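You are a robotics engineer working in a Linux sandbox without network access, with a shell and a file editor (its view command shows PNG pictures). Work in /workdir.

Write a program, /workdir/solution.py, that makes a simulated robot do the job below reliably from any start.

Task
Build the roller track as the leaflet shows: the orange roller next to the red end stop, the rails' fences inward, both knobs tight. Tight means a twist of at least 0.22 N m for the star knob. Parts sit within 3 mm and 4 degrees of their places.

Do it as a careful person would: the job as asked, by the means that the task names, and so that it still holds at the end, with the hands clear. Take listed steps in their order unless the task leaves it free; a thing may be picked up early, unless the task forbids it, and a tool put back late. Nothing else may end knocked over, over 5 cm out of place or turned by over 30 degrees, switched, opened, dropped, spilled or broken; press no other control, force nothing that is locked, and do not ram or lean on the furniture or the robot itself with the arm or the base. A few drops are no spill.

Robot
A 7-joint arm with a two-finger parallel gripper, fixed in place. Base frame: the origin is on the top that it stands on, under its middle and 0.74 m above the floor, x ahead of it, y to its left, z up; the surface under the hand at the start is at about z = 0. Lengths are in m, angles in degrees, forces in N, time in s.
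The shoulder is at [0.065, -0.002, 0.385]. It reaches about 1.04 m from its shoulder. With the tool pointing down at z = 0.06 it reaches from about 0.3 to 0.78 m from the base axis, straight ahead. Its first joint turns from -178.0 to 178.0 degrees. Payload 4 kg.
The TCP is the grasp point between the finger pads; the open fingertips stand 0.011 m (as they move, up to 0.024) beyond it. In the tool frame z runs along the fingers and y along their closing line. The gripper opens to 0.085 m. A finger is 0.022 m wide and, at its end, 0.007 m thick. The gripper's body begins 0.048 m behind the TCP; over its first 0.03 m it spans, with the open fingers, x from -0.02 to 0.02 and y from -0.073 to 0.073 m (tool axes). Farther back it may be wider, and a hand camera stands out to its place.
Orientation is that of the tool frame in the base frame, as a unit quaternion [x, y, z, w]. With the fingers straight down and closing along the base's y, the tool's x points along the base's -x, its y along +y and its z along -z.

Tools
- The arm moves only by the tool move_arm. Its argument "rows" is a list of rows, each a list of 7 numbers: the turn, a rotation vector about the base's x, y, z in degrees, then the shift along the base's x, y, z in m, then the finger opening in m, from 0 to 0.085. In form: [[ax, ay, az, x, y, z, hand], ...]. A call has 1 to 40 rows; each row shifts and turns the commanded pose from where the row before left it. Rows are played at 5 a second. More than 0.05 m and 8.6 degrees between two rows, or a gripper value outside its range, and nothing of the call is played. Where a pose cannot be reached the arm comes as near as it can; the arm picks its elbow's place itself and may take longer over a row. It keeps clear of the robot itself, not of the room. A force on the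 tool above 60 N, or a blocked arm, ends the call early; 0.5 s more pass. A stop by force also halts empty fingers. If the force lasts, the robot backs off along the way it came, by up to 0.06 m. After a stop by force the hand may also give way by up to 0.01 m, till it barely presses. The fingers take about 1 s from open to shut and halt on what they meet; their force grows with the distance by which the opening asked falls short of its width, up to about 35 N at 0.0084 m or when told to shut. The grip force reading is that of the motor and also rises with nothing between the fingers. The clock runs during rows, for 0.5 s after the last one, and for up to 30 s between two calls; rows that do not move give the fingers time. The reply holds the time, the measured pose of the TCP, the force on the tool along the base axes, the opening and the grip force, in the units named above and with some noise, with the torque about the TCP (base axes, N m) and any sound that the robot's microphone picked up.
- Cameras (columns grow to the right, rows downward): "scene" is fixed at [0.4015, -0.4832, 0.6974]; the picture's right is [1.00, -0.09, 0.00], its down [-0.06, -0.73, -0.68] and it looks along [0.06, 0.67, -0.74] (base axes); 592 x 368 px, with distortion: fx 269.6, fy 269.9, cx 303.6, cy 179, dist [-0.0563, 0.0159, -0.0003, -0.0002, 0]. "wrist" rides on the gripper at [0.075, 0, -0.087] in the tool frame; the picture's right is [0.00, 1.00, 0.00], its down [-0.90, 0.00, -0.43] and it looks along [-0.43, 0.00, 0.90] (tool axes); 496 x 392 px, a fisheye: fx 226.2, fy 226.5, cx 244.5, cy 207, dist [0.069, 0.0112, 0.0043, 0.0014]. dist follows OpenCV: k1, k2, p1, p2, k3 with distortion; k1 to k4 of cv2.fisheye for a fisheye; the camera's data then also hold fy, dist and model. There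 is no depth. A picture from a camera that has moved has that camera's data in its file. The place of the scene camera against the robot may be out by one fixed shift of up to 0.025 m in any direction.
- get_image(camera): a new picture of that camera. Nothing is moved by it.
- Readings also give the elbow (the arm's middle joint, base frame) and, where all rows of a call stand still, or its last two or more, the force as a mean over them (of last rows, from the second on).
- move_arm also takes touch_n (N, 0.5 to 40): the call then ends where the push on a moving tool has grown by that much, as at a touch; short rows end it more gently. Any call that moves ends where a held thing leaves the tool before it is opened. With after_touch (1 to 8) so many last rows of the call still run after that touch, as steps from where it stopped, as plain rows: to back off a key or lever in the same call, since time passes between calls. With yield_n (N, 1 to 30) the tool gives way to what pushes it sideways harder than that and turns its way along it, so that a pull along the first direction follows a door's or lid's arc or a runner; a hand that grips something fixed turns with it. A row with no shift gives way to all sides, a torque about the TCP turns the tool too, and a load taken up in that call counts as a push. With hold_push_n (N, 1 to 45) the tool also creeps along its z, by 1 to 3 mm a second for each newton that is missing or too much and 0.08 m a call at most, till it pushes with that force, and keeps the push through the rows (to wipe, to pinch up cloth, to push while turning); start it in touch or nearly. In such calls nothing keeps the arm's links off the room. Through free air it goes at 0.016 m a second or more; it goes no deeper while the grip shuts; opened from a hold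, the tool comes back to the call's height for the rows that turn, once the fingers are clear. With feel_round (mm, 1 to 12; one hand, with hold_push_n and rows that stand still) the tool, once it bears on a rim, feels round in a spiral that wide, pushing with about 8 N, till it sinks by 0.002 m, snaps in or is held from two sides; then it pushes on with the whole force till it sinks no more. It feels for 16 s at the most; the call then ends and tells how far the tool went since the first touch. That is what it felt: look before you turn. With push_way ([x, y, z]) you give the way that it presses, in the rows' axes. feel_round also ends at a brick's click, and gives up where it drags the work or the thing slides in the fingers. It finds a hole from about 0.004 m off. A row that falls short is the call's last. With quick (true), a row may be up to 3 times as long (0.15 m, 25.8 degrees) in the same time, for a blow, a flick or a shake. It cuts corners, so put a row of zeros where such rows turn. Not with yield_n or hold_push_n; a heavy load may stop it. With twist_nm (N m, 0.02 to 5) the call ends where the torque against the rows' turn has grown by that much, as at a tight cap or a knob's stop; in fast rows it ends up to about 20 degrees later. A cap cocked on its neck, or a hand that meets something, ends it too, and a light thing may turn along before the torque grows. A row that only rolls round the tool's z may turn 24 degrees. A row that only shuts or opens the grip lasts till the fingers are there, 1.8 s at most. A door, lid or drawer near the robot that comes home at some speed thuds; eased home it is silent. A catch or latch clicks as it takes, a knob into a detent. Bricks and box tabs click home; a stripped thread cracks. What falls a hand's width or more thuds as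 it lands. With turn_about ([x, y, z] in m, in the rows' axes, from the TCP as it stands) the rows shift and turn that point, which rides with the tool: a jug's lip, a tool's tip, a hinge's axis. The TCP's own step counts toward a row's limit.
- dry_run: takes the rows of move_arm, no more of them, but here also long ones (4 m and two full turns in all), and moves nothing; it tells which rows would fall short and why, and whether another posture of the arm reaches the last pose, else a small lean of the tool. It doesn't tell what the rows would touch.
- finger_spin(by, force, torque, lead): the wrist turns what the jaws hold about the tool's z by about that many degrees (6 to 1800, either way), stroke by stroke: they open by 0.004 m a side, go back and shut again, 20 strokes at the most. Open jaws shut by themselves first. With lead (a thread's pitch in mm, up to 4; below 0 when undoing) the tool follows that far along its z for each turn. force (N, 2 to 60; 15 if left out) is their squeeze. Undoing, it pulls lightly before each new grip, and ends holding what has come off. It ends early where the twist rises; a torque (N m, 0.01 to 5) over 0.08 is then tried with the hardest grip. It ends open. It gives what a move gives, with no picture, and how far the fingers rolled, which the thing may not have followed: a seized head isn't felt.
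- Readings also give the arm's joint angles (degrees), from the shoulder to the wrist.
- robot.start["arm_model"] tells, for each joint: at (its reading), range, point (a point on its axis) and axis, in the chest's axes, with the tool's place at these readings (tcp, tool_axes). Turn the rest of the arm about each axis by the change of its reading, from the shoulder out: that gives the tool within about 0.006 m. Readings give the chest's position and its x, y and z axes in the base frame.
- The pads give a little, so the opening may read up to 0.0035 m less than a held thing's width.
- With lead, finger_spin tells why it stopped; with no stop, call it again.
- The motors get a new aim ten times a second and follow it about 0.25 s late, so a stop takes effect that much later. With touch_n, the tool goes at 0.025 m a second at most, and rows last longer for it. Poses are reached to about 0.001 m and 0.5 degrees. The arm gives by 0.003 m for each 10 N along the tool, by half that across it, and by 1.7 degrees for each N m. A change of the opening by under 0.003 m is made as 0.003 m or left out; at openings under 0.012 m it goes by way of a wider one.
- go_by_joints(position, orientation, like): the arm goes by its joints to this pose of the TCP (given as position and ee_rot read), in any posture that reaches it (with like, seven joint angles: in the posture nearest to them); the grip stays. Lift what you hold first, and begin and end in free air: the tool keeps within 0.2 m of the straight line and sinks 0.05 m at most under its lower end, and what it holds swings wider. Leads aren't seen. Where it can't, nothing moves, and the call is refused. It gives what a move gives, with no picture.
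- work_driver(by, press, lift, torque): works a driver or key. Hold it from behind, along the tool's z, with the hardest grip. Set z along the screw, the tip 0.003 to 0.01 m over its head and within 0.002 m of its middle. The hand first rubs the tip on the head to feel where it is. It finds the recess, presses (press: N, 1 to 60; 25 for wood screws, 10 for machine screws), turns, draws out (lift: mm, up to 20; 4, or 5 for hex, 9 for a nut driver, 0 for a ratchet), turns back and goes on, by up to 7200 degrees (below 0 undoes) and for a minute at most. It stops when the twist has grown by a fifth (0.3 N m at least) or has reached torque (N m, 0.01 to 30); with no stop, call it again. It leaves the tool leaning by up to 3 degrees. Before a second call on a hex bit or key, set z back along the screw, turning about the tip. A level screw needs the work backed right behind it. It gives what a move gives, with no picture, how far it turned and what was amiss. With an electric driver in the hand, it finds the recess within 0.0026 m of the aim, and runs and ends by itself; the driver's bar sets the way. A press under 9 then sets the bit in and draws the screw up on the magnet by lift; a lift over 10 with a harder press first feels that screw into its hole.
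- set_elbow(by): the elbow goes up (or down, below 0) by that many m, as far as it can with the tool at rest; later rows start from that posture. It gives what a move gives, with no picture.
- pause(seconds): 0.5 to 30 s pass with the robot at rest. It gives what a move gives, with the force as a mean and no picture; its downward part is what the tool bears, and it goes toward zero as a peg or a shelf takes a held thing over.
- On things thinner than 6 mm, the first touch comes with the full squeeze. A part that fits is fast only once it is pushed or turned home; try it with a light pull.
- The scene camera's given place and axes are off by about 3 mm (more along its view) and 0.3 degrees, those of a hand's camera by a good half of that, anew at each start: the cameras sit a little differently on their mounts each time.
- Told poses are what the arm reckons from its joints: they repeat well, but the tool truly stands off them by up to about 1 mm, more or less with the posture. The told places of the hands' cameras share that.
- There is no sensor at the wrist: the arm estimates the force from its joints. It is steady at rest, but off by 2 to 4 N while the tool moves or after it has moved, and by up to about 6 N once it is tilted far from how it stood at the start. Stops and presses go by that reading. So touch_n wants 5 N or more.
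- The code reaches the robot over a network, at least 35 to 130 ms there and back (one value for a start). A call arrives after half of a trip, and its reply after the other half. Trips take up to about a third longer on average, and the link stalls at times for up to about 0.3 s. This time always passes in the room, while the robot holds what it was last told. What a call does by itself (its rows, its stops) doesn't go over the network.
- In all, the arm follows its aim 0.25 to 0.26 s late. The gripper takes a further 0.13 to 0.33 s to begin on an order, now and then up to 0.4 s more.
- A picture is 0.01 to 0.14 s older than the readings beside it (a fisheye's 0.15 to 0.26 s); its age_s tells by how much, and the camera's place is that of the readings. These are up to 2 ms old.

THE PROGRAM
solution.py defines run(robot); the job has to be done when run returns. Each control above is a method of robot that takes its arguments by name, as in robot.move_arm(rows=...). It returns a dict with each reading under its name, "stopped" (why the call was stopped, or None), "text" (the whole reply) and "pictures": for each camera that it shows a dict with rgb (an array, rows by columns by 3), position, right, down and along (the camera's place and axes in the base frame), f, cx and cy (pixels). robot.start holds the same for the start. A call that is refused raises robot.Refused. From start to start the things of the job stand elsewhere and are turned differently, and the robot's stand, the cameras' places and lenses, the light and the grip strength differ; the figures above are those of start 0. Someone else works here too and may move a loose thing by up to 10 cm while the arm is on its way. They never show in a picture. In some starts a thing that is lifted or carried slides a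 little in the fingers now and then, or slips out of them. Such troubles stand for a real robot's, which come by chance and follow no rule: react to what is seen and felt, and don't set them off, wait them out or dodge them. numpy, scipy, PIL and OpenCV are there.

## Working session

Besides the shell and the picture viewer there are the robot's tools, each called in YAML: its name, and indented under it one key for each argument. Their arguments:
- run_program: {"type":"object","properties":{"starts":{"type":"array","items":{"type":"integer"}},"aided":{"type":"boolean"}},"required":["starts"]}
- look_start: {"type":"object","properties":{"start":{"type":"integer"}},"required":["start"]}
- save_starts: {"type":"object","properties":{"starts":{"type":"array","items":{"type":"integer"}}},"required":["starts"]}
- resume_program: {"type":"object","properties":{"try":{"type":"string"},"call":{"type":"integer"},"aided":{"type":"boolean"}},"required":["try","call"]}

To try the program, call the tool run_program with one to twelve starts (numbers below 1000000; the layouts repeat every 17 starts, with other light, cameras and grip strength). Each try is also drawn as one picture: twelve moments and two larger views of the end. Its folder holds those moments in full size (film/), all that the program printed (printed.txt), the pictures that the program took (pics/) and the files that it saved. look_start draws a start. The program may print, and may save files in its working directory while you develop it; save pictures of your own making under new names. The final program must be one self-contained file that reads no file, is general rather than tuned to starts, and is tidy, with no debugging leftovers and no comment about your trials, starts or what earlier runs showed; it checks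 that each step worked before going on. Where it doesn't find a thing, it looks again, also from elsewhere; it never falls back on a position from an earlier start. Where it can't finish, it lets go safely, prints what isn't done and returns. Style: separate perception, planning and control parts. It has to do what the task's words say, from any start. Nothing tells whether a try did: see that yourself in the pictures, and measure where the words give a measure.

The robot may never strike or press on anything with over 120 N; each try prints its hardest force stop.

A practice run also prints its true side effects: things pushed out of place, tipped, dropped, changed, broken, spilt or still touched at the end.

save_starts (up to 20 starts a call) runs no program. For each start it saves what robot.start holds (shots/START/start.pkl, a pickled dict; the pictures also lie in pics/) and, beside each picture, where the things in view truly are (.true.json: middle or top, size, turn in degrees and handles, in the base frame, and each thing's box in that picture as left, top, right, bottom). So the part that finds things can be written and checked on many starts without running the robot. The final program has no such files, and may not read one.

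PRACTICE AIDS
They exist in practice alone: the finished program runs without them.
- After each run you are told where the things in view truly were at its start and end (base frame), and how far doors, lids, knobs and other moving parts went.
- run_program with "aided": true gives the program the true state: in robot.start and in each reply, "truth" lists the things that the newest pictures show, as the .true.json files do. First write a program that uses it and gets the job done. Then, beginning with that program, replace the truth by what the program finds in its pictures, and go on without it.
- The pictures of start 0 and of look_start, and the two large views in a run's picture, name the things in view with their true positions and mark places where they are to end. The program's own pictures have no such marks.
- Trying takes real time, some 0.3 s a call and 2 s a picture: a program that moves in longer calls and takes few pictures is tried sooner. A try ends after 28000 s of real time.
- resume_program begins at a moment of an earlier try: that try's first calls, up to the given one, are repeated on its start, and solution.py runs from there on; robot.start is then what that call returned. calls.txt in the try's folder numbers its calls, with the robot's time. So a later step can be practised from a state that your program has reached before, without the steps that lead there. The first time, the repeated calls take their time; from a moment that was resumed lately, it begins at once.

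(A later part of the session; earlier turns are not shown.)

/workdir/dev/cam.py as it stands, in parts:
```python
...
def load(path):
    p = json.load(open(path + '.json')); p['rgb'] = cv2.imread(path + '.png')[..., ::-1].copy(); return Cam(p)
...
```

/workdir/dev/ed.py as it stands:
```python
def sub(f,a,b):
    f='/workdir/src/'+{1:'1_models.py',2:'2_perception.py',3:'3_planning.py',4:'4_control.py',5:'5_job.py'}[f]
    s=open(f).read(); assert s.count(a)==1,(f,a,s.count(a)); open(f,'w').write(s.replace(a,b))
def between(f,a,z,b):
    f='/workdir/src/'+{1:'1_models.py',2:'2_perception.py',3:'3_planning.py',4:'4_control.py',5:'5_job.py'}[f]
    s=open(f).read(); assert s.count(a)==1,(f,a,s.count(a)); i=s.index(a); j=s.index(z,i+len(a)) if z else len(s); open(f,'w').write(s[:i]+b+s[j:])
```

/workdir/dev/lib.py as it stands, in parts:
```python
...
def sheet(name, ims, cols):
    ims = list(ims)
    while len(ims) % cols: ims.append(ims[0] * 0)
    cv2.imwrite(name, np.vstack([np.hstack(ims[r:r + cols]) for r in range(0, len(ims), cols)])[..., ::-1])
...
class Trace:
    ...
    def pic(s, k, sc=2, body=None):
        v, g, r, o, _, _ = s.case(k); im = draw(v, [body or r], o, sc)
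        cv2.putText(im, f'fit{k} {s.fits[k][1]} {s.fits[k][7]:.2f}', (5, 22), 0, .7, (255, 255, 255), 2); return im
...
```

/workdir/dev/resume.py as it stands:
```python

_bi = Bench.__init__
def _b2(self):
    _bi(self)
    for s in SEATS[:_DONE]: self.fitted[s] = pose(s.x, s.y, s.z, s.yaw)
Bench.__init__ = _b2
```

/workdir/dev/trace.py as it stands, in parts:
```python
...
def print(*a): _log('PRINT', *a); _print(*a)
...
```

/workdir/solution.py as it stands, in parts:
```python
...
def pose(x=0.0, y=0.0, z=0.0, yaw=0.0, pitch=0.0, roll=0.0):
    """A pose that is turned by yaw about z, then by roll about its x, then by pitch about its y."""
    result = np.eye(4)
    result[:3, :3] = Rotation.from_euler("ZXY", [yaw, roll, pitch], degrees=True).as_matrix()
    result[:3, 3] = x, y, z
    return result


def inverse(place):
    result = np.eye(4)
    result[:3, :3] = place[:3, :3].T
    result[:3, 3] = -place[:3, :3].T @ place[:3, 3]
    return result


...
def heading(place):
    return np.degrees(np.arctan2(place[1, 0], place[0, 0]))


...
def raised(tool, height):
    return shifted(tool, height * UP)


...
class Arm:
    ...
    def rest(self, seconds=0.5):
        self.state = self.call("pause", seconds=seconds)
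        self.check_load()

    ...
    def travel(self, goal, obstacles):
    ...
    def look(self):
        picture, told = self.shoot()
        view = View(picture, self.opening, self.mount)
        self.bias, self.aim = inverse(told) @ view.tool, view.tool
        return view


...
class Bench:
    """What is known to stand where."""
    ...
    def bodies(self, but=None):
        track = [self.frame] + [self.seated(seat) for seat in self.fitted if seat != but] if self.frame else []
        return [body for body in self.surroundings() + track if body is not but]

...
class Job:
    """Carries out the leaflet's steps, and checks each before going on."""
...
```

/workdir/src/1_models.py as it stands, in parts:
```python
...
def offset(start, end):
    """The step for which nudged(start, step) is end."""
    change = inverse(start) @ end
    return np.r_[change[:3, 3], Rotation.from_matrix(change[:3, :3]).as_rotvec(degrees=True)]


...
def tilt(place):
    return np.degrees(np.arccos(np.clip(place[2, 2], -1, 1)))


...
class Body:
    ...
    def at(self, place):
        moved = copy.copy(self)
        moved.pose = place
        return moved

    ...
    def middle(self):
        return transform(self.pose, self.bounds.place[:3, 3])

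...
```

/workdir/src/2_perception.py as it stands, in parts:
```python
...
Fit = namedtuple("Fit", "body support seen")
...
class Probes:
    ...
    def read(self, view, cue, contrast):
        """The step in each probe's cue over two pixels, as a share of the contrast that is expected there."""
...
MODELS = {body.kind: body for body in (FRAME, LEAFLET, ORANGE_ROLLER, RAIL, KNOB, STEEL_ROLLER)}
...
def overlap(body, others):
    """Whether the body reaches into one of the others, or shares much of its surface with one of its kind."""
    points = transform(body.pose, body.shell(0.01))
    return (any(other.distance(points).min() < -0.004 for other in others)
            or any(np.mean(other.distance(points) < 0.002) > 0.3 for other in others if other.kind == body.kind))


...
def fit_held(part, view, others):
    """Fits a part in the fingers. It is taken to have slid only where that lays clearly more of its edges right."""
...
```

View /workdir/runs/030_start33/film.png

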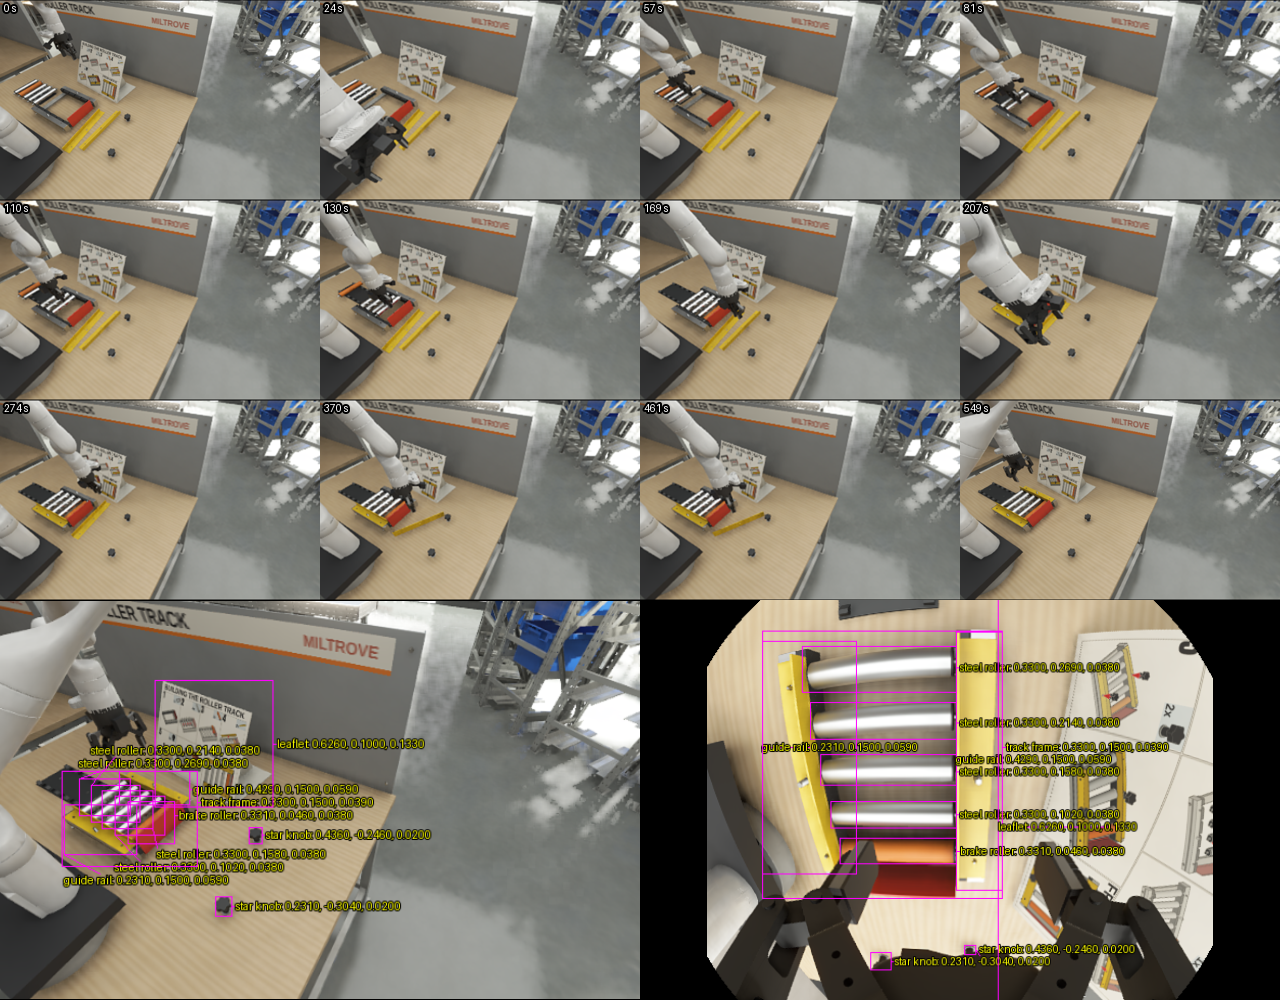

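```bash
cd /workdir && sed -n '/^def fit(/,/^def search/p' src/2_perception.py | head -150; grep -n "LOOKS\b" -A12 src/2_perception.py | sed -n 1,40p; python3 - <<'E'
exec(open('/workdir/dev/lib.py').read())
t=Trace('030_start33')
sheet('m1.png',[t.pic(36),t.pic(37),t.pic(38),t.pic(69)],2)
E
```

```text
def fit(body, views, others, slack, reach=10):
    """Moves the body, within about slack of its pose, till its edges lie on those in the views.

    slack holds three shifts and three turns in the body's axes; reach is how many pixels off it may be.
    The result's support is the share of the edges in sight that were found, and seen is their number.
    """
    slack, guess = np.asarray(slack, float), body.pose
    support, seen = 0.0, 0
    for stage, stage_reach in enumerate((reach, 3.0, 2.0, 2.0)):
        probes = [Probes(view, body, others, stage_reach) for view in views]
        levers = np.vstack([p.levers for p in probes])
        seen = len(levers)
        if seen < 12:
            return Fit(body, 0.0, seen)
        if stage == 0:
            body = body.at(nudged(body.pose, coarse_step(probes, slack)))
            continue
        misses, found = (np.concatenate(column) for column in zip(*[p.peaks() for p in probes]))
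        step, drift = np.zeros(6), offset(guess, body.pose)
        for _ in range(6):
            weights = found / (1 + ((misses - levers @ step) / (0.25 * stage_reach)) ** 2)
            normal = (levers.T * weights) @ levers + np.diag(slack ** -2.0)
            step = np.linalg.solve(normal, (levers.T * weights) @ misses - drift / slack ** 2)
        body = body.at(nudged(body.pose, step))
        support = np.mean(found & (np.abs(misses - levers @ step) < 0.8))
    return Fit(body, support, seen)


def ranked(fits):
    return sorted(fits, key=lambda result: -result.support)


def best_of(fits):
    return ranked(fits)[0]


def calibrate(shots):
    """Finds the hand camera's mount from (picture, told tool pose) pairs that show the open fingers."""
    mounts = [inverse(tool) @ camera_pose(picture) for picture, tool in shots]
    told = nudged(mounts[0], np.mean([offset(mounts[0], mount) for mount in mounts], axis=0))
    errors = []
    for picture, _ in shots:
        view = View(picture, WIDE_OPEN, Mount(told, np.zeros(3)))
        found = fit(make_fingers(WIDE_OPEN).at(view.tool), [view], [], [0.002] * 3 + [0.01] * 3, reach=12)
        if found.support > 0.75:
            errors.append(offset(found.body.pose, view.tool)[:3])
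    return Mount(told, np.median(errors, axis=0) if errors else np.zeros(3))


def ramp(values, start, end):
    return np.clip((values - start) / (end - start), 0, 1)


def tones(view):
    """For each pixel, how well (0 to 255) it passes for each of the tones that the patterns are made of."""
    red, green, blue = np.moveaxis(cv2.GaussianBlur(view.colours, (0, 0), 0.6) + 0.02, -1, 0)
    light = view.cues[..., LIGHT]
    grey, greyish = ramp(red / blue, 1.19, 1.10), ramp(red / blue, 1.26, 1.16)
    chroma, hue = 1 - blue / red, (red - green) / np.maximum(red - blue, 0.01)  # a white sheen leaves the hue as it is
    yellow = ramp(chroma, 0.24, 0.31) * ramp(hue, 0.37, 0.31)
    orange = ramp(chroma, 0.30, 0.38) * ramp(hue, 0.30, 0.37) * ramp(hue, 0.72, 0.64)
    crimson = ramp(chroma, 0.20, 0.30) * ramp(hue, 0.56, 0.66)
    plain = 1 - np.maximum.reduce([yellow, orange, crimson])
    dark = ramp(light, 0.58, 0.45) * plain
    bare, slate = (1 - grey) * plain * (1 - dark), grey * ramp(light, 0.70, 0.58)
    maps = {"dark": dark, "pale": 1 - dark, "metal": grey * ramp(light, 0.35, 0.55), "yellow": yellow, "orange": orange,
            "red": cv2.dilate(crimson, np.ones((3, 3))), "bare": bare, "covered": np.maximum(1 - bare, greyish),
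            "dull": plain, "trim": np.maximum(dark, yellow), "slate": slate, "not slate": 1 - slate,
            "grey": grey,
            "paper": greyish * ramp(light, 0.55, 0.7), "ground": np.maximum(bare, ramp(light, 0.62, 0.42))}
    return {tone: np.rint(255 * share).astype(np.uint8) for tone, share in maps.items()}


def spots(xs, ys):
    return np.array(list(itertools.product(xs, ys)))


def ring(radius, count):
    angles = np.linspace(0, 2 * np.pi, count, endpoint=False)
    return radius * np.stack([np.cos(angles), np.sin(angles)], axis=1)


# How each thing looks from above: groups of points, each with its tone and its height. The search starts from every
# place that has the first group's tone. Then come the turn after which the look repeats, and the least score.
Pattern = namedtuple("Pattern", "groups period least")


def roller_pattern(tone):
    return Pattern([(tone, 0.025, spots([-0.05, 0.0, 0.05], [0.0])),
                    ("bare", 0.02, spots([-0.092, 0.092], [-0.013, 0.013])),
                    (tone, 0.025, spots(spread(0.075, 0.015), [-0.005, 0.005])),
                    ("ground", 0.02, spots(spread(0.075, 0.025), [-0.021, 0.021]))], 180, 0.45)


PATTERNS = {
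    "frame": Pattern([("red", 0.05, spots([0.148], spread(0.075, 0.03))),
                      ("trim", BEAM_TOP, spots(spread(0.14, 0.03), [-0.085, 0.085])),
                      ("pale", BEAM_TOP, spots(spread(0.14, 0.03), [-0.102, 0.102])),
                      ("pale", BEAM_TOP, spots([-0.162, 0.162], [-0.087, 0.087]))], 360, 0.25),
    "leaflet": Pattern([("covered", 0.007, spots([0.006], [-0.2, 0.0, 0.2])),
                        ("bare", 0.007, spots([-0.007], [-0.19, -0.1, 0.0, 0.1, 0.19])),
                        ("bare", 0.007, spots([0.002], [-0.226, 0.226])),
                        ("bare", 0.007, spots([0.02, 0.04, 0.06], [-0.25])),
                        ("bare", 0.007, spots([0.02, 0.04, 0.06], [0.25])),
                        ("covered", 0.007, spots([0.006, 0.02], spread(0.2, 0.04))),
                        ("paper", 0.007, spots([0.01], spread(0.2, 0.04)))], 360, 0.15),
    "steel roller": roller_pattern("metal"),
    "orange roller": roller_pattern("orange"),
    "rail": Pattern([("yellow", 0.008, spots([-0.125, 0.0, 0.125], [0.0])),
                     ("yellow", 0.008, spots(spread(0.135, 0.03), [-0.012, 0.012])),
                     ("dull", 0.008, spots([-0.155, 0.155], [-0.01, 0.01]))], 180, 0.6),
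    "knob": Pattern([("slate", KNOB_TOP, ring(0.006, 3)), ("not slate", KNOB_TOP, ring(0.026, 12)),
                     ("slate", KNOB_TOP, ring(0.012, 8)), ("not slate", KNOB_TOP, ring(0.034, 12))], 1, 0.35),
}


class Mosaic:
    """The bench from above, pieced together from the nearest of some views."""

    CELL = 0.0025

    def __init__(self, views):
        self.views, self.levels = views, {}
        eyes = np.array([view.eye for view in views])
        margin = 1.2 * eyes[:, 2].max()
        self.corner = eyes[:, :2].min(axis=0) - margin
        self.shape = np.ceil((eyes[:, :2].max(axis=0) + margin - self.corner) / self.CELL).astype(int)
        self.tones = [tones(view) for view in views]
        self.hidden = [self.hidden_pixels(view) for view in views]

    @staticmethod
    def hidden_pixels(view):
        width, height = view.size
        pixels = np.stack(np.meshgrid(np.arange(1.5, width, 4), np.arange(1.5, height, 4)), axis=-1)
        depth = cast([view.hand, STAND], view.eye, view.rays(pixels.reshape(-1, 2)))[0]
        coarse = cv2.dilate(np.isfinite(depth).reshape(pixels.shape[:2]).astype(np.uint8), np.ones((3, 3)))
        return cv2.resize(coarse, (int(width), int(height)), interpolation=cv2.INTER_NEAREST)

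    def level(self, height):
        """For each cell at that height, the view that shows it best (-1: none) and its pixel there."""
        if height not in self.levels:
            source, nearest = np.full(self.shape, -1, np.int8), np.full(self.shape, np.inf)
            pixels = np.zeros((*self.shape, 2), np.float32)
            for index, view in enumerate(self.views):
                extent = view.eye[:2] + [[-1.5], [1.5]] * view.eye[2:]
                low, high = np.clip((extent - self.corner) / self.CELL, 0, self.shape).astype(int)
                patch = tuple(map(slice, low, high))
                cells = np.moveaxis(np.mgrid[patch], 0, -1) * self.CELL + self.corner
                points = np.dstack([cells, np.full(high - low, height)])
                found, inside = view.project(points)
373:ROLLER_LOOKS = Looks([pose(z=0.018)], [0.005, 0.005, 0.002, 0.01, 0.3, 3], [0.005, 0.0004, 0.003, 0.01, 3, 0.4],
374-                     [0.002, 0.002, 0.002, 0.01, 0.7, 1], 0.42, 0.42)
375:LOOKS = {
376-    "frame": Looks([pose()], [0.006, 0.006, 0.001, 0.1, 0.1, 2],
377-                   None, [0.003, 0.003, 0.0007, 0.15, 0.15, 0.6], 0.5, 0.3),
378-    "leaflet": Looks([pose()], [0.005, 0.008, 0.001, 0.1, 0.1, 1.5], None, None, 0.45, None),
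379:    "steel roller": ROLLER_LOOKS,
380:    "orange roller": ROLLER_LOOKS,
381-    "rail": Looks([pose(yaw=yaw) @ pose(y=0.004) for yaw in (0, 180)], [0.006, 0.006, 0.0007, 0.1, 0.1, 2],
382-                  [0.005, 0.0004, 0.003, 0.5, 3, 0.4], [0.002, 0.002, 0.002, 0.5, 0.7, 1], 0.65, 0.65),
383-    "knob": Looks([pose(yaw=yaw) for yaw in (0, 20, 40)], [0.004, 0.004, 0.0007, 0.1, 0.1, 8],
384-                  [0.002, 0.0004, 0.002, 0.5, 2, 1], [0.003, 0.003, 0.004, 0.1, 0.1, 8], 0.7, 0.5),
385-}
386-HELD_SUPPORT, SEATED_SUPPORT = 0.5, 0.4  # the same for a part in the fingers, and for one in its seat
387-
388-
389-def overlap(body, others):
390-    """Whether the body reaches into one of the others, or shares much of its surface with one of its kind."""
391-    points = transform(body.pose, body.shell(0.01))
392-    return (any(other.distance(points).min() < -0.004 for other in others)
--
415:        return fit(body, views, list(others) + rack, LOOKS[body.kind].rough, reach)
416-
417-    best = best_of(map(settle, guesses))
418-    return best_of([best, settle(best.body)]) if 0.25 < best.support < 0.85 else best
419-
420-
421-def fit_held(part, view, others):
422-    """Fits a part in the fingers. It is taken to have slid only where that lays clearly more of its edges right."""
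423:    slack = np.array(LOOKS[part.kind].slid)
424-    firm = fit(part, [view], others, np.minimum(slack, [0.001, 0.0004, 0.0006, 0.4, 0.3, 0.4]), reach=4)
425-    slid = fit(part, [view], others, slack, reach=16)
426-    if max(firm.support, slid.support) < HELD_SUPPORT + 0.15:
427-        pivoted = [part.at(turned(part.pose, view.tool[:3, 3], angle, view.tool[:3, 1])) for angle in (-14, -7, 7, 14)]
428-        slid = best_of([slid] + [fit(guess, [view], others, slack, reach=16) for guess in pivoted])
429-    return slid if slid.support > firm.support + 0.06 else firm
430-
431-
432-def grounded(body, eye):
433-    """The body, drawn along the sight line from eye as far as it takes not to be sunk into the bench."""
```

View /workdir/m1.png

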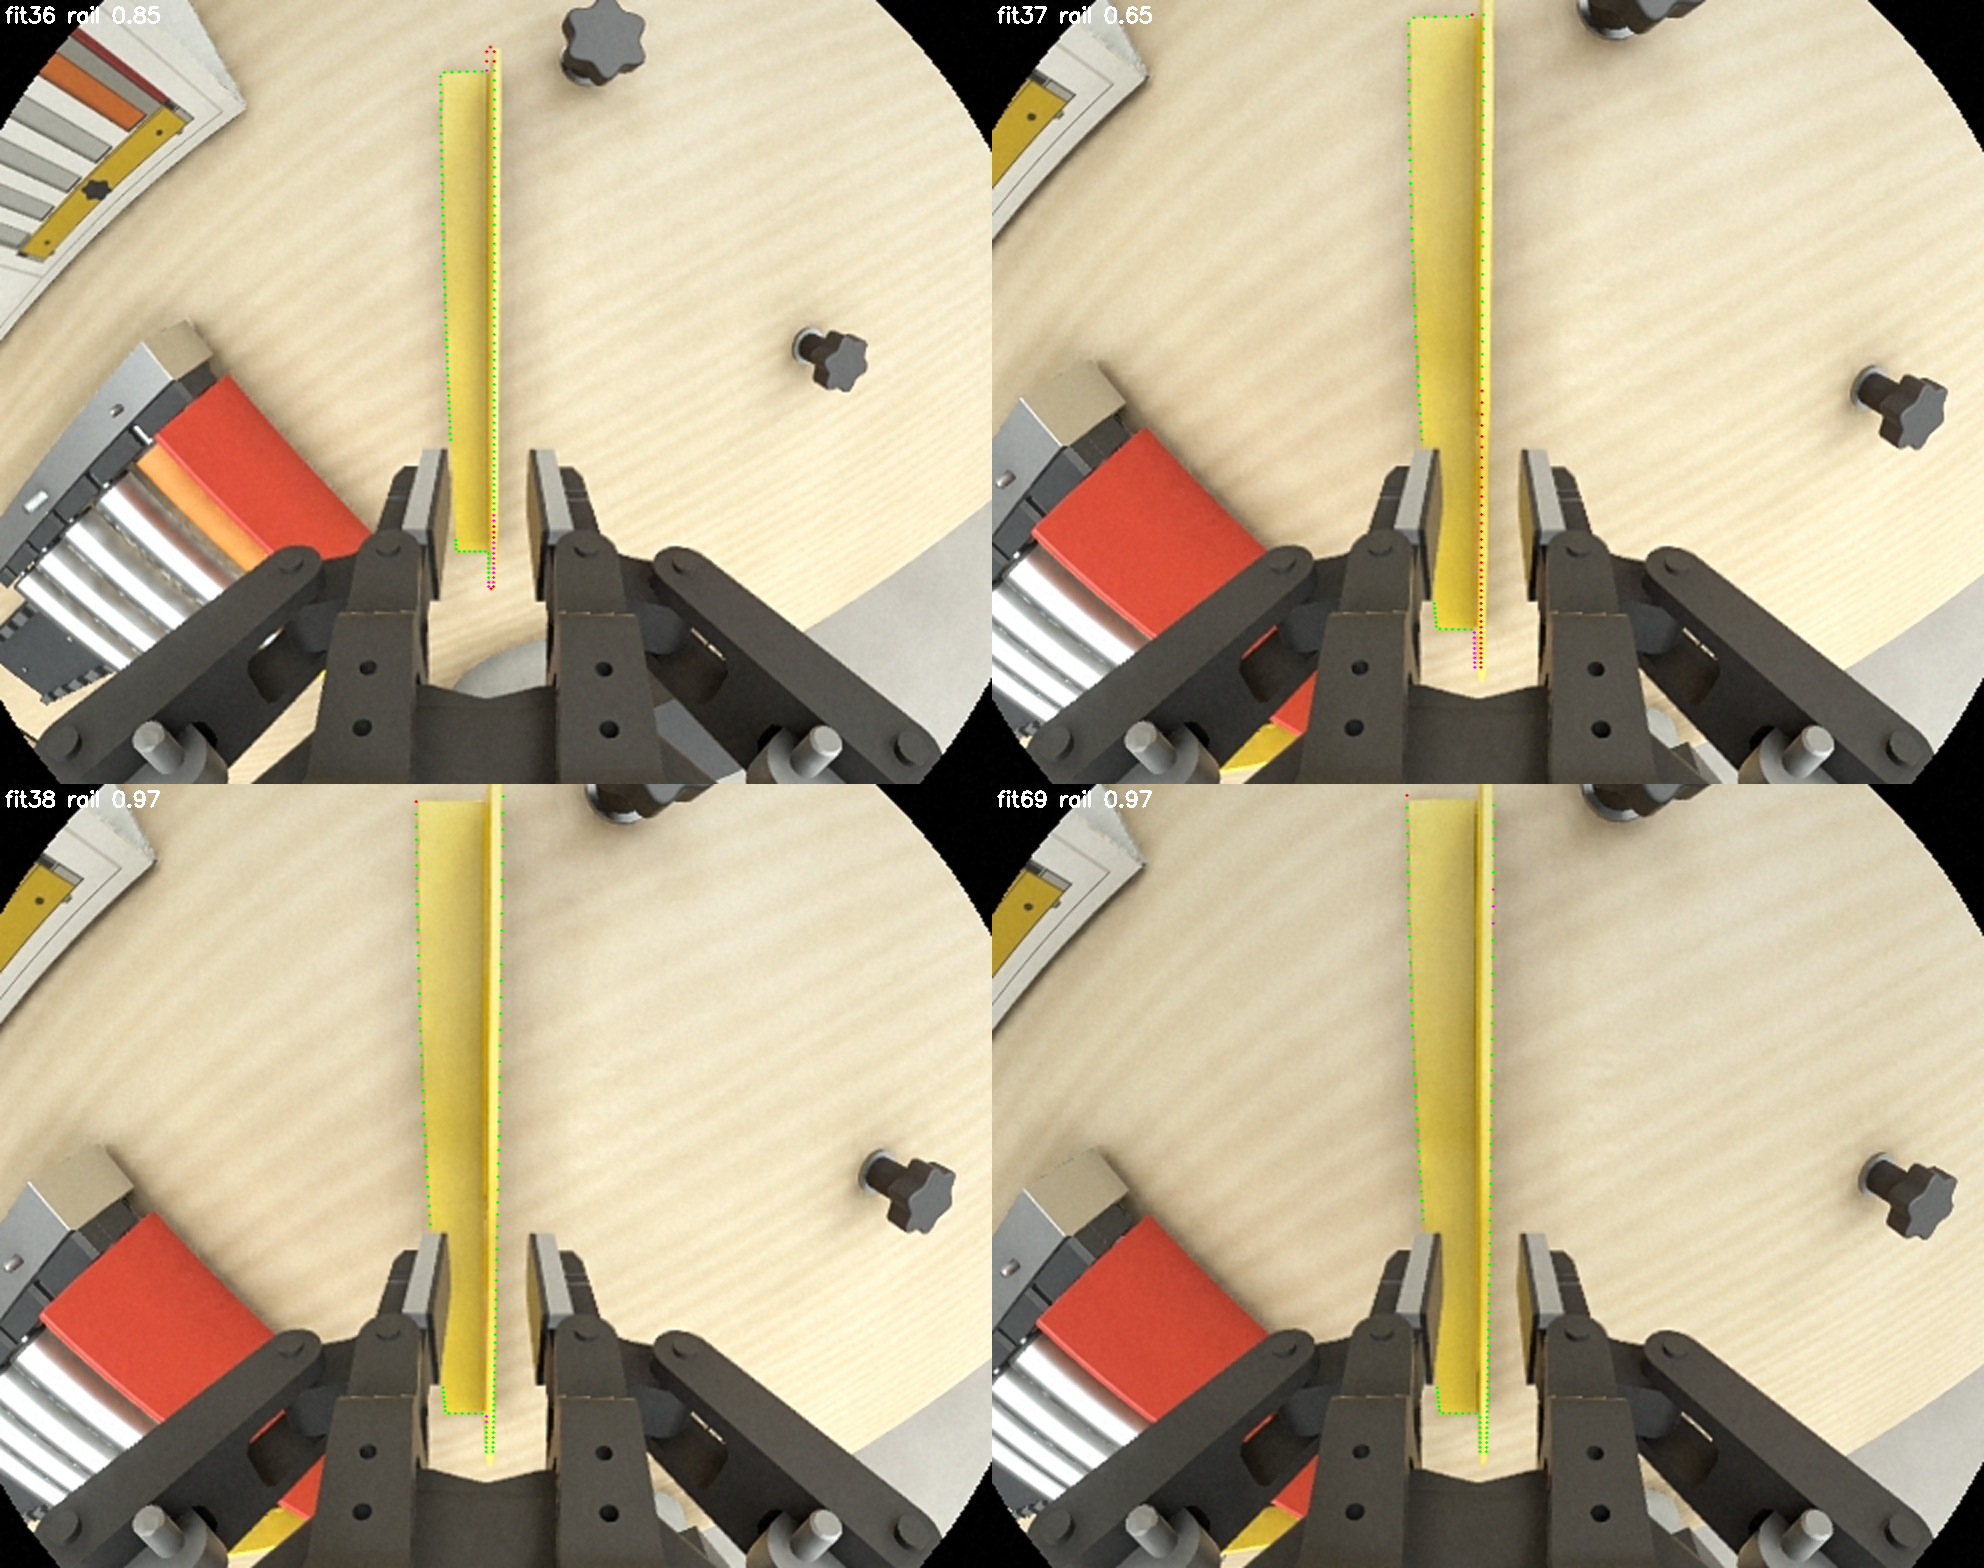

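```bash
cd /workdir && sed -n '362,560p' src/2_perception.py; sed -n '/^def coarse_step/,/^def fit(/p' src/2_perception.py
```

```text
            best.append(pose(x, y, 0, yaw))
            found = found[np.hypot(found[:, 0] - x, found[:, 1] - y) > 0.025]
        return best


MODELS = {body.kind: body for body in (FRAME, LEAFLET, ORANGE_ROLLER, RAIL, KNOB, STEEL_ROLLER)}

# For each kind: the ways in which it may lie on a pose that its pattern gave; how unsure a rough pose of it is, how far
# it may have slid in the fingers, and how far it may have settled when let go; the least support that counts as seen
# in a search, and where the thing is known to be.
Looks = namedtuple("Looks", "lies rough slid settled least least_known")
ROLLER_LOOKS = Looks([pose(z=0.018)], [0.005, 0.005, 0.002, 0.01, 0.3, 3], [0.005, 0.0004, 0.003, 0.01, 3, 0.4],
                     [0.002, 0.002, 0.002, 0.01, 0.7, 1], 0.42, 0.42)
LOOKS = {
    "frame": Looks([pose()], [0.006, 0.006, 0.001, 0.1, 0.1, 2],
                   None, [0.003, 0.003, 0.0007, 0.15, 0.15, 0.6], 0.5, 0.3),
    "leaflet": Looks([pose()], [0.005, 0.008, 0.001, 0.1, 0.1, 1.5], None, None, 0.45, None),
    "steel roller": ROLLER_LOOKS,
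    "orange roller": ROLLER_LOOKS,
    "rail": Looks([pose(yaw=yaw) @ pose(y=0.004) for yaw in (0, 180)], [0.006, 0.006, 0.0007, 0.1, 0.1, 2],
                  [0.005, 0.0004, 0.003, 0.5, 3, 0.4], [0.002, 0.002, 0.002, 0.5, 0.7, 1], 0.65, 0.65),
    "knob": Looks([pose(yaw=yaw) for yaw in (0, 20, 40)], [0.004, 0.004, 0.0007, 0.1, 0.1, 8],
                  [0.002, 0.0004, 0.002, 0.5, 2, 1], [0.003, 0.003, 0.004, 0.1, 0.1, 8], 0.7, 0.5),
}
HELD_SUPPORT, SEATED_SUPPORT = 0.5, 0.4  # the same for a part in the fingers, and for one in its seat


def overlap(body, others):
    """Whether the body reaches into one of the others, or shares much of its surface with one of its kind."""
    points = transform(body.pose, body.shell(0.01))
    return (any(other.distance(points).min() < -0.004 for other in others)
            or any(np.mean(other.distance(points) < 0.002) > 0.3 for other in others if other.kind == body.kind))


def share_in_sight(view, body, others):
    points = transform(body.pose, body.shell(0.04))[::3]
    sight = points - view.eye
    free = cast([view.hand] + list(others), view.eye, unit(sight))[0] > np.linalg.norm(sight, axis=1)
    return np.mean(view.project(points)[1] & free)


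def clearest(views, body, others, count=2):
    """Those few of the views that show the body best."""
    def merit(view):
        return share_in_sight(view, body, others) ** 2 / np.linalg.norm(body.position - view.eye)

    return sorted(views, key=merit, reverse=True)[:count]


def refit(guesses, views, others, reach=10):
    """The best fit of a body that rests on something, from some rough guesses of its pose."""
    def settle(body):
        rack = [RACK.at(body.pose)] if "roller" in body.kind and body.position[2] < 0.025 else []
        return fit(body, views, list(others) + rack, LOOKS[body.kind].rough, reach)

    best = best_of(map(settle, guesses))
    return best_of([best, settle(best.body)]) if 0.25 < best.support < 0.85 else best


def fit_held(part, view, others):
    """Fits a part in the fingers. It is taken to have slid only where that lays clearly more of its edges right."""
    slack = np.array(LOOKS[part.kind].slid)
    firm = fit(part, [view], others, np.minimum(slack, [0.001, 0.0004, 0.0006, 0.4, 0.3, 0.4]), reach=4)
    slid = fit(part, [view], others, slack, reach=16)
    if max(firm.support, slid.support) < HELD_SUPPORT + 0.15:
        pivoted = [part.at(turned(part.pose, view.tool[:3, 3], angle, view.tool[:3, 1])) for angle in (-14, -7, 7, 14)]
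        slid = best_of([slid] + [fit(guess, [view], others, slack, reach=16) for guess in pivoted])
    return slid if slid.support > firm.support + 0.06 else firm


def grounded(body, eye):
    """The body, drawn along the sight line from eye as far as it takes not to be sunk into the bench."""
    sunk = max(0.0, body.bounds.half[2] - 0.002 - body.middle[2])
    sight = eye - body.position
    return body.at(shifted(body.pose, sunk * sight / sight[2]))


def search(mosaic, model, count, others):
    """Up to count things like the model that the mosaic's views show, apart from the other bodies."""
    kind, sure, doubtful = model.kind, [], []
    for place in mosaic.matches(PATTERNS[kind], count + 8, others):
        known, guesses = list(others) + sure, [model.at(place @ lie) for lie in LOOKS[kind].lies]
        if len(sure) < count and not overlap(guesses[0], known):
            views = clearest(mosaic.views, guesses[0], known)
            best = refit(guesses, views, known)
            best = best._replace(body=grounded(best.body, views[0].eye))
            if best.support > 0.85 and not overlap(best.body, known):
                sure.append(best.body)
            elif best.support > LOOKS[kind].least:
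                doubtful.append(best)
    for result in ranked(doubtful):
        if len(sure) < count and not overlap(result.body, list(others) + sure):
            sure.append(result.body)
    return sure


def along(half_length, radius):
    """Points on a tube round the x axis."""
    return np.array([[x, y, z] for x in np.linspace(-half_length, half_length, 15) for y, z in ring(radius, 4)])


# For a part that has fallen and lies anyhow: its tone, and the materials against which that tells nothing; points that
# lie within its outline however it has tumbled about them; those tumbles, how far from one of them it may be, and the
# least support that counts as seen.
Fallen = namedtuple("Fallen", "tone alike core tumbles slack least")
ROLLER_TUMBLES = [pose(x) for x in (-0.012, 0, 0.012)], [0.005, 0.005, 0.005, 0.01, 2, 2]
FALLEN = {
    "steel roller": Fallen("metal", ("steel", "bright"), along(0.075, 0.012), *ROLLER_TUMBLES, 0.42),
    "orange roller": Fallen("orange", (), along(0.075, 0.012), *ROLLER_TUMBLES, 0.5),
    "rail": Fallen("yellow", ("yellow",), along(0.14, 0.011),
                   [pose(yaw=yaw, roll=roll) @ pose(y=0.007, z=-0.008)
                    for yaw in (0, 180) for roll in range(0, 360, 30)],
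                   [0.005, 0.005, 0.005, 6, 1, 1], 0.68),
    "knob": Fallen("grey", ("dark", "black", "unknown"), Rotation.random(40, random_state=0).apply(0.015 * UP),
                   [pose(yaw=yaw, pitch=pitch) @ pose(z=-0.024, yaw=spin) for spin in (0, 30)
                    for pitch, step in ((0, 360), (45, 60), (88, 30), (135, 60), (180, 360))
                    for yaw in range(0, 360, step)],
                   [0.005, 0.005, 0.005, 6, 6, 6], 0.55),
}
LENIENCY = 0.7  # the share of the least support that will do for a fallen part where nothing better is seen


class Evidence:
    """Where some views agree that there is something with a part's tone which the known bodies do not explain."""

    CELL = 0.005

    def __init__(self, views, kind, bodies):
        self.views, self.fallen = views, FALLEN[kind]
        self.maps = [self.weigh(view, bodies) for view in views]

    def weigh(self, view, bodies):
        """For each pixel: how much it speaks for the part, how much against it, and how far it sees."""
        pixels = np.stack(np.meshgrid(*[np.arange(0.5, size, 2) for size in view.size]), axis=-1)
        rays, printed = view.rays(pixels.reshape(-1, 2)), [body for body in bodies if body.kind == "leaflet"]
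        depth, material = cast(bodies + [view.hand], view.eye, rays)
        blind = np.isin(material, [RANK[name] for name in self.fallen.alike])
        blind |= np.isfinite(cast(printed, view.eye, rays)[0])
        pale = np.isin(material, [RANK["bright"], RANK["steel"]])
        blind, pale, nearness = (np.kron(ndimage.maximum_filter(each.reshape(pixels.shape[:2]), 3), np.ones((2, 2)))
                                 for each in (blind, pale, 1 / depth))
        shares = tones(view)
        shown = shares[self.fallen.tone] / 255 * np.where(pale * (self.fallen.tone == "grey"), shares["dark"] / 255, 1)
        return np.dstack([shown * (1 - blind), 1 - shown, 1 / np.maximum(nearness, 1 / 0.7)]).astype(np.float32)

    def votes(self, points):
        tally = np.zeros(points.shape[:-1] + (2,))
        for view, weights in zip(self.views, self.maps):
            pixels, inside = view.project(points)
            found = view.sample(weights, pixels)
            exposed = np.linalg.norm(points - view.eye, axis=-1) < found[..., 2] + 0.01
            tally += found[..., :2] * (inside & exposed)[..., None]
        return tally[..., 0] / (tally[..., 0] + 2 * tally[..., 1] + 0.5)

    def home_in(self, point):
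        """The pose about the point at which the part's core gets the most votes."""
        core, random = self.fallen.core, np.random.default_rng(0)
        trials = np.r_[point, 0, 0] + random.normal(size=(3000, 5)) * [core.max() / 2, core.max() / 2, 0.012, 180, 8]
        for scatter in np.geomspace(1, 0.15, 10):
            turns = Rotation.from_euler("ZY", trials[:, 3:], degrees=True).as_matrix()
            points = core @ turns.transpose(0, 2, 1) + trials[:, None, :3]
            best = trials[np.argsort(-(self.votes(points) * (points[..., 2] > -0.003)).mean(axis=1))[:20]]
            changes = random.normal(size=(500, 5)) * scatter * [0.01, 0.01, 0.008, 4, 4]
            trials = np.vstack([best, np.repeat(best, 25, axis=0) + changes])
        return pose(*best[0])

    def suspects(self, count, hub, cleared):
        """Points about which the part may lie, the likeliest first: near the hub, and away from cleared points."""
        cells = np.moveaxis(np.mgrid[-0.15:0.68:self.CELL, -0.75:0.75:self.CELL], 0, -1)
        heights = np.arange(0.008, 0.1, 0.008)
        votes = np.array([self.votes(np.dstack([cells, np.full(cells.shape[:2], height)])) for height in heights])
        middle, inner, outer = (ndimage.uniform_filter(votes, (2, width, width)) for width in (5, 9, 15))
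        merit = middle - (outer * 15 ** 2 - inner * 9 ** 2) / (15 ** 2 - 9 ** 2)
        merit *= np.maximum(1 - np.linalg.norm(cells - hub[:2], axis=-1), 0) * (np.linalg.norm(cells, axis=-1) < 0.8)
        merit *= STAND.distance(np.insert(cells, 2, 0.08, axis=-1).reshape(-1, 3)).reshape(merit.shape[1:]) > 0.02
        for _ in range(count):
            for point in cleared:
                merit[:, np.linalg.norm(cells - point[:2], axis=-1) < 0.03] = 0
            if merit.max() > 0.14:
                level, *cell = np.unravel_index(merit.argmax(), merit.shape)
                peak = np.r_[cells[tuple(cell)], heights[level]]
                place = self.home_in(peak)
                yield place[:3, 3]
                cleared = [peak, *transform(place, self.fallen.core)]


def identify(model, point, views, others):
    """Fits a part, however it lies, to what views from all round show about that point."""
    fallen, place = FALLEN[model.kind], Evidence(views, model.kind, others).home_in(point)
    guesses = [model.at((levelled(place) if model is KNOB else place) @ tumble) for tumble in fallen.tumbles]
    for kept, reach in ((10, 8), (4, 6), (1, 4)):
        fits = ranked(fit(guess, views, others, fallen.slack, reach) for guess in guesses)
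        guesses = [result.body for result in fits[:kept]]
    part, support, seen = fits[0]
    if overlap(part, others):
        support = 0.0
    elif tilt(part.pose) < 8 and part.position[2] < 0.003:
        part = part.at(pose(*part.position[:2], 0, heading(part.pose)))
    return Fit(part, support, seen)
def coarse_step(probes, slack):
    """Tries steps on a grid over the three freest ways to move, and returns the one that lays most edges right."""
    levers, steps = np.vstack([p.levers for p in probes]), np.vstack([p.steps for p in probes])
    some = slice(None, None, 1 + len(levers) // 300)
    levers, steps = levers[some], np.pad(np.clip(steps[some], 0, 0.5), ((0, 0), (1, 1)))
    steps = ndimage.maximum_filter1d(steps, 3, axis=1)
    reach = probes[0].shifts[-1]
    pixels_per_unit = np.percentile(np.abs(levers), 90, axis=0) + 1e-9
    spans = np.minimum(2.5 * slack * pixels_per_unit, reach)
    free = np.argsort(-spans)[:3]
    ranges = [np.linspace(-span, span, 2 * int(span / 1.2) + 1) / scale if way in free and span > 1.2 else [0.0]
              for way, (span, scale) in enumerate(zip(spans, pixels_per_unit))]
    trials = np.stack(np.meshgrid(*ranges), axis=-1).reshape(-1, 6)
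    columns = np.clip(np.rint((trials @ levers.T + reach) / Probes.STEP) + 1, 0, steps.shape[1] - 1).astype(int)
    merit = steps[np.arange(len(levers)), columns].mean(axis=1) - 0.002 * ((trials / slack) ** 2).sum(axis=1)
    return trials[merit.argmax()]


def fit(body, views, others, slack, reach=10):
```

```bash
cd /workdir && cat > dev/m3.py <<'E'
exec(open('/workdir/dev/lib.py').read())
for f in sorted(glob.glob('runs/0[23]*/trace.pkl')):
    if 'HUNT' not in open(f[:-3]+'txt').read(): continue
    d=pickle.load(open(f,'rb'))
    for k,(n,kind,g,r,o,sl,reach,sup,who) in enumerate(d['fits']):
        if 'confirm' in who and (tilt(g)>3 or g[2,3]>.004) and 'roller' not in kind:
            M=MODELS[kind]; dm=(M.at(r).middle-M.at(g).middle)*1000
            print(f.split('/')[1],k,kind,'tilt %.0f z %.0f'%(tilt(g),M.at(g).middle[2]*1000),'s%.2f'%sup,dm.round(1),offset(g,r)[3:].round(1),'<<<' if np.linalg.norm(dm)>4 else '')
E
python3 dev/m3.py | awk '{print}' > /tmp/a.txt; wc -l /tmp/a.txt; grep -c "rail" /tmp/a.txt; grep "<<<" /tmp/a.txt; grep "HUNT.*rail.*OK" -h runs/0[23]*/trace.txt | sed 's/.*views//' | awk '{print}' | cut -c1-100
```

```text
202 /tmp/a.txt
89
020_start2 35 rail tilt 85 z 60 s0.83 [-1.9 -1.6  6.3] [-0.  -0.   0.5] <<<
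030_start33 38 rail tilt 94 z 18 s0.97 [ 7.9 -6.5 13.7] [-0.  -0.2 -2.1] <<<
030_start33 69 rail tilt 93 z 16 s0.97 [ 6.2 -5.5 13. ] [-0.  -0.2 -2.6] <<<
 13s s0.86 n987 [225. 151.  28.] tilt 1 z [ 0.02 -0.    1.  ] x [-0.01  1.    0.  ] OK
 20s s0.79 n962 [270. 218.  60.] tilt 85 z [ 0.96 -0.28  0.09] x [ 0.29  0.91 -0.3 ] OK
 20s s0.83 n847 [361.  32.  20.] tilt 76 z [-0.33 -0.91  0.24] x [ 0.94 -0.34 -0.01] OK
 18s s0.89 n981 [360.  22.  18.] tilt 90 z [-0.14 -0.99  0.  ] x [ 0.99 -0.14 -0.  ] OK
 18s s0.77 n1434 [284. 191.  59.] tilt 13 z [0.06 0.22 0.97] x [ 0.07  0.97 -0.23] OK
 16s s0.62 n1231 [ 342. -302.   14.] tilt 124 z [ 0.09 -0.82 -0.57] x [ 0.99  0.11 -0.  ] OK
 18s s0.94 n617 [ 357. -313.   12.] tilt 3 z [ 0.01 -0.05  1.  ] x [0.99 0.16 0.  ] OK
 31s s0.77 n1091 [315. 147.  80.] tilt 7 z [0.02 0.11 0.99] x [ 0.3   0.95 -0.11] OK
 21s s0.75 n1090 [315. 147.  80.] tilt 6 z [0.02 0.11 0.99] x [ 0.3   0.95 -0.11] OK
 27s s0.77 n1108 [315. 147.  80.] tilt 6 z [0.04 0.11 0.99] x [ 0.3   0.95 -0.11] OK
 30s s0.81 n1032 [395. 295.  65.] tilt 3 z [-0.06  0.    1.  ] x [-0. -1.  0.] OK
 34s s0.72 n1192 [316. 162.  78.] tilt 7 z [0.06 0.1  0.99] x [ 0.22  0.97 -0.11] OK
 25s s0.84 n791 [282.  75.  79.] tilt 9 z [0.   0.16 0.99] x [ 0.52  0.84 -0.13] OK
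 27s s0.86 n880 [ 225. -286.   90.] tilt 1 z [-0.02 -0.01  1.  ] x [ 0.21 -0.98 -0.  ] OK
 20s s0.89 n988 [373.  39.   3.] tilt 151 z [-0.1   0.47 -0.88] x [ 0.98  0.21 -0.  ] OK
 17s s0.90 n1060 [375.  24.  29.] tilt 13 z [-0.03 -0.22  0.97] x [0.95 0.3  0.1 ] OK
 26s s0.72 n739 [284.  41.  80.] tilt 6 z [0.03 0.1  0.99] x [ 0.39  0.91 -0.1 ] OK
 26s s0.79 n790 [ 276. -100.   66.] tilt 0 z [-0.01  0.    1.  ] x [ 0.  1. -0.] OK
 35s s0.68 n981 [233. 199.  58.] tilt 2 z [ 0.03 -0.01  1.  ] x [0.01 1.   0.01] OK
 21s s0.77 n1292 [ 305. -131.    8.] tilt 2 z [0.   0.03 1.  ] x [-1.   -0.01  0.  ] OK
 18s s0.79 n1294 [ 305. -131.    9.] tilt 0 z [-0.    0.01  1.  ] x [-1.   -0.01 -0.  ] OK
 20s s0.77 n1298 [ 305. -132.    9.] tilt 1 z [0.   0.02 1.  ] x [-1.   -0.01  0.  ] OK
 19s s0.89 n1202 [354. -43.  13.] tilt 0 z [-0. -0.  1.] x [0.97 0.26 0.  ] OK
 33s s0.88 n1040 [429. -99.  58.] tilt 1 z [-0.01 -0.    1.  ] x [-0. -1. -0.] OK
 19s s0.81 n1400 [ -25. -262.   10.] tilt 0 z [-0.01 -0.    1.  ] x [ 0.56 -0.83 -0.  ] OK
 14s s0.86 n617 [294. -22.  20.] tilt 90 z [-0.16 -0.99 -0.  ] x [ 0.99 -0.16  0.  ] OK
 23s s0.73 n791 [277. 100.  79.] tilt 6 z [0.04 0.1  0.99] x [ 0.36  0.93 -0.11] OK
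 30s s0.79 n1009 [367. -11.  87.] tilt 6 z [0.01 0.1  1.  ] x [ 0.54  0.84 -0.09] OK
 26s s0.79 n977 [439.  -5.  56.] tilt 21 z [-0.02 -0.36  0.93] x [ 0.48 -0.82 -0.31] OK
 22s s0.81 n786 [295.  42.  82.] tilt 13 z [-0.01  0.23  0.97] x [ 0.74  0.65 -0.15] OK
 26s s0.71 n904 [347.  81.  88.] tilt 3 z [-0.01  0.05  1.  ] x [ 0.77 -0.64  0.03] OK
 17s s0.74 n836 [417.  -3.   2.] tilt 143 z [ 0.17  0.58 -0.8 ] x [ 0.96 -0.28  0.  ] OK
 16s s0.87 n804 [ 342. -120.   19.] tilt 94 z [ 0.53  0.85 -0.06] x [-0.85  0.53  0.  ] OK
 12s s0.81 n1055 [ 342. -120.   18.] tilt 93 z [ 0.53  0.85 -0.05] x [-0.85  0.53  0.  ] OK
```

```bash
cd /workdir && python3 - <<'E'
exec(open('/workdir/dev/ed.py').read())
sub(2,'''def identify(model, point, views, others):''','''def bedded(part):
    """The part, laid exactly flat if one of its faces is all but flat on the bench."""
    for face in FACES.get(part.kind, ()):
        base = part.pose @ inverse(face)
        if tilt(base) < 8 and base[2, 3] < 0.003:
            return part.at(pose(*base[:2, 3], 0, heading(base)) @ face)
    return part


def identify(model, point, views, others):''')
between(2,'''    if overlap(part, others):
        support = 0.0''',None,'''    return Fit(bedded(part), 0.0 if overlap(part, others) else support, seen)
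''')
sub(2,'''LENIENCY = 0.7''','''FACES = {"rail": [pose(), pose(z=0.0225, roll=90)], "knob": [pose()]}  # the poses in which they lie flat on the bench
LENIENCY = 0.7''')
E
tail -c 600 src/2_perception.py; (cat src/[1-5]*.py dev/trace.py dev/resume.py; cat <<'E'
_DONE = 6
_b3 = Bench.__init__
def _b4(self): _b3(self); self.vacated.append(np.array([0.32, -0.145]))
Bench.__init__ = _b4
_sd = Job.set_down
def _s2(self, transfer):
    arm = self.arm
    arm.travel(raised(transfer.put, 0.08), self.bench.bodies()); arm.rest(2); fit_held(arm.carried, arm.look(), self.bench.bodies()); _sd(self, transfer)
Job.set_down = _s2
_und = Job.undone
Job.undone = lambda self: [s for s in _und(self) if s.kind != 'knob']
E
) > solution.py
```

```text
"""Fits a part, however it lies, to what views from all round show about that point."""
    fallen, place = FALLEN[model.kind], Evidence(views, model.kind, others).home_in(point)
    guesses = [model.at((levelled(place) if model is KNOB else place) @ tumble) for tumble in fallen.tumbles]
    for kept, reach in ((10, 8), (4, 6), (1, 4)):
        fits = ranked(fit(guess, views, others, fallen.slack, reach) for guess in guesses)
        guesses = [result.body for result in fits[:kept]]
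    part, support, seen = fits[0]
    return Fit(bedded(part), 0.0 if overlap(part, others) else support, seen)
```

resume_program:
  try: "029_start33"
  call: 153

```text
start 33: the program ran to its end; ended at 1625 s after 497 calls; force stops 0; side effects: none; picture: runs/031_start33/film.png
truly, at the start (base frame, m): steel roller middle [0.33, 0.587, 0.019], turned -90.0 degrees; steel roller middle [0.33, 0.363, 0.019], turned -90.0 degrees; steel roller middle [0.33, 0.475, 0.019], turned -90.0 degrees; steel roller middle [0.33, 0.419, 0.019], turned -90.0 degrees; brake roller middle [0.33, 0.531, 0.019], turned -90.0 degrees; guide rail middle [0.275, -0.077, 0.013], turned -175.0 degrees; guide rail middle [0.32, -0.148, 0.013], turned -3.0 degrees; star knob middle [0.231, -0.304, 0.02], turned 112.0 degrees; star knob middle [0.436, -0.244, 0.02], turned 29.0 degrees; leaflet middle [0.626, 0.1, 0.133], turned -96.0 degrees; track frame middle [0.33, 0.15, 0.039], turned -90.0 degrees
truly, at the end (base frame, m): steel roller middle [0.33, 0.158, 0.038], turned -90.0 degrees; steel roller middle [0.33, 0.269, 0.038], turned -90.0 degrees; steel roller middle [0.33, 0.102, 0.038], turned -90.0 degrees; steel roller middle [0.33, 0.214, 0.038], turned -90.0 degrees; brake roller middle [0.331, 0.046, 0.038], turned -90.0 degrees; guide rail middle [0.32, -0.14, 0.013], turned -180.0 degrees; guide rail middle [0.231, 0.15, 0.059], turned 90.0 degrees; star knob middle [0.231, -0.304, 0.02], turned 112.0 degrees; star knob middle [0.436, -0.244, 0.02], turned 29.0 degrees; track frame middle [0.33, 0.15, 0.039], turned -90.0 degrees; leaflet middle [0.626, 0.1, 0.133], turned -96.0 degrees
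Setback: the rail is not where it was seen
Setback: the rail is not where it was seen
Setback: the rail is not where it was seen
Setback: the rail is not where it was seen
Setback: the rail is not where it was seen
Setback: the rail is not where it was seen
Setback: the rail is not where it was seen
Setback: the rail is not where it was seen
Not done: left rail not fitted
```

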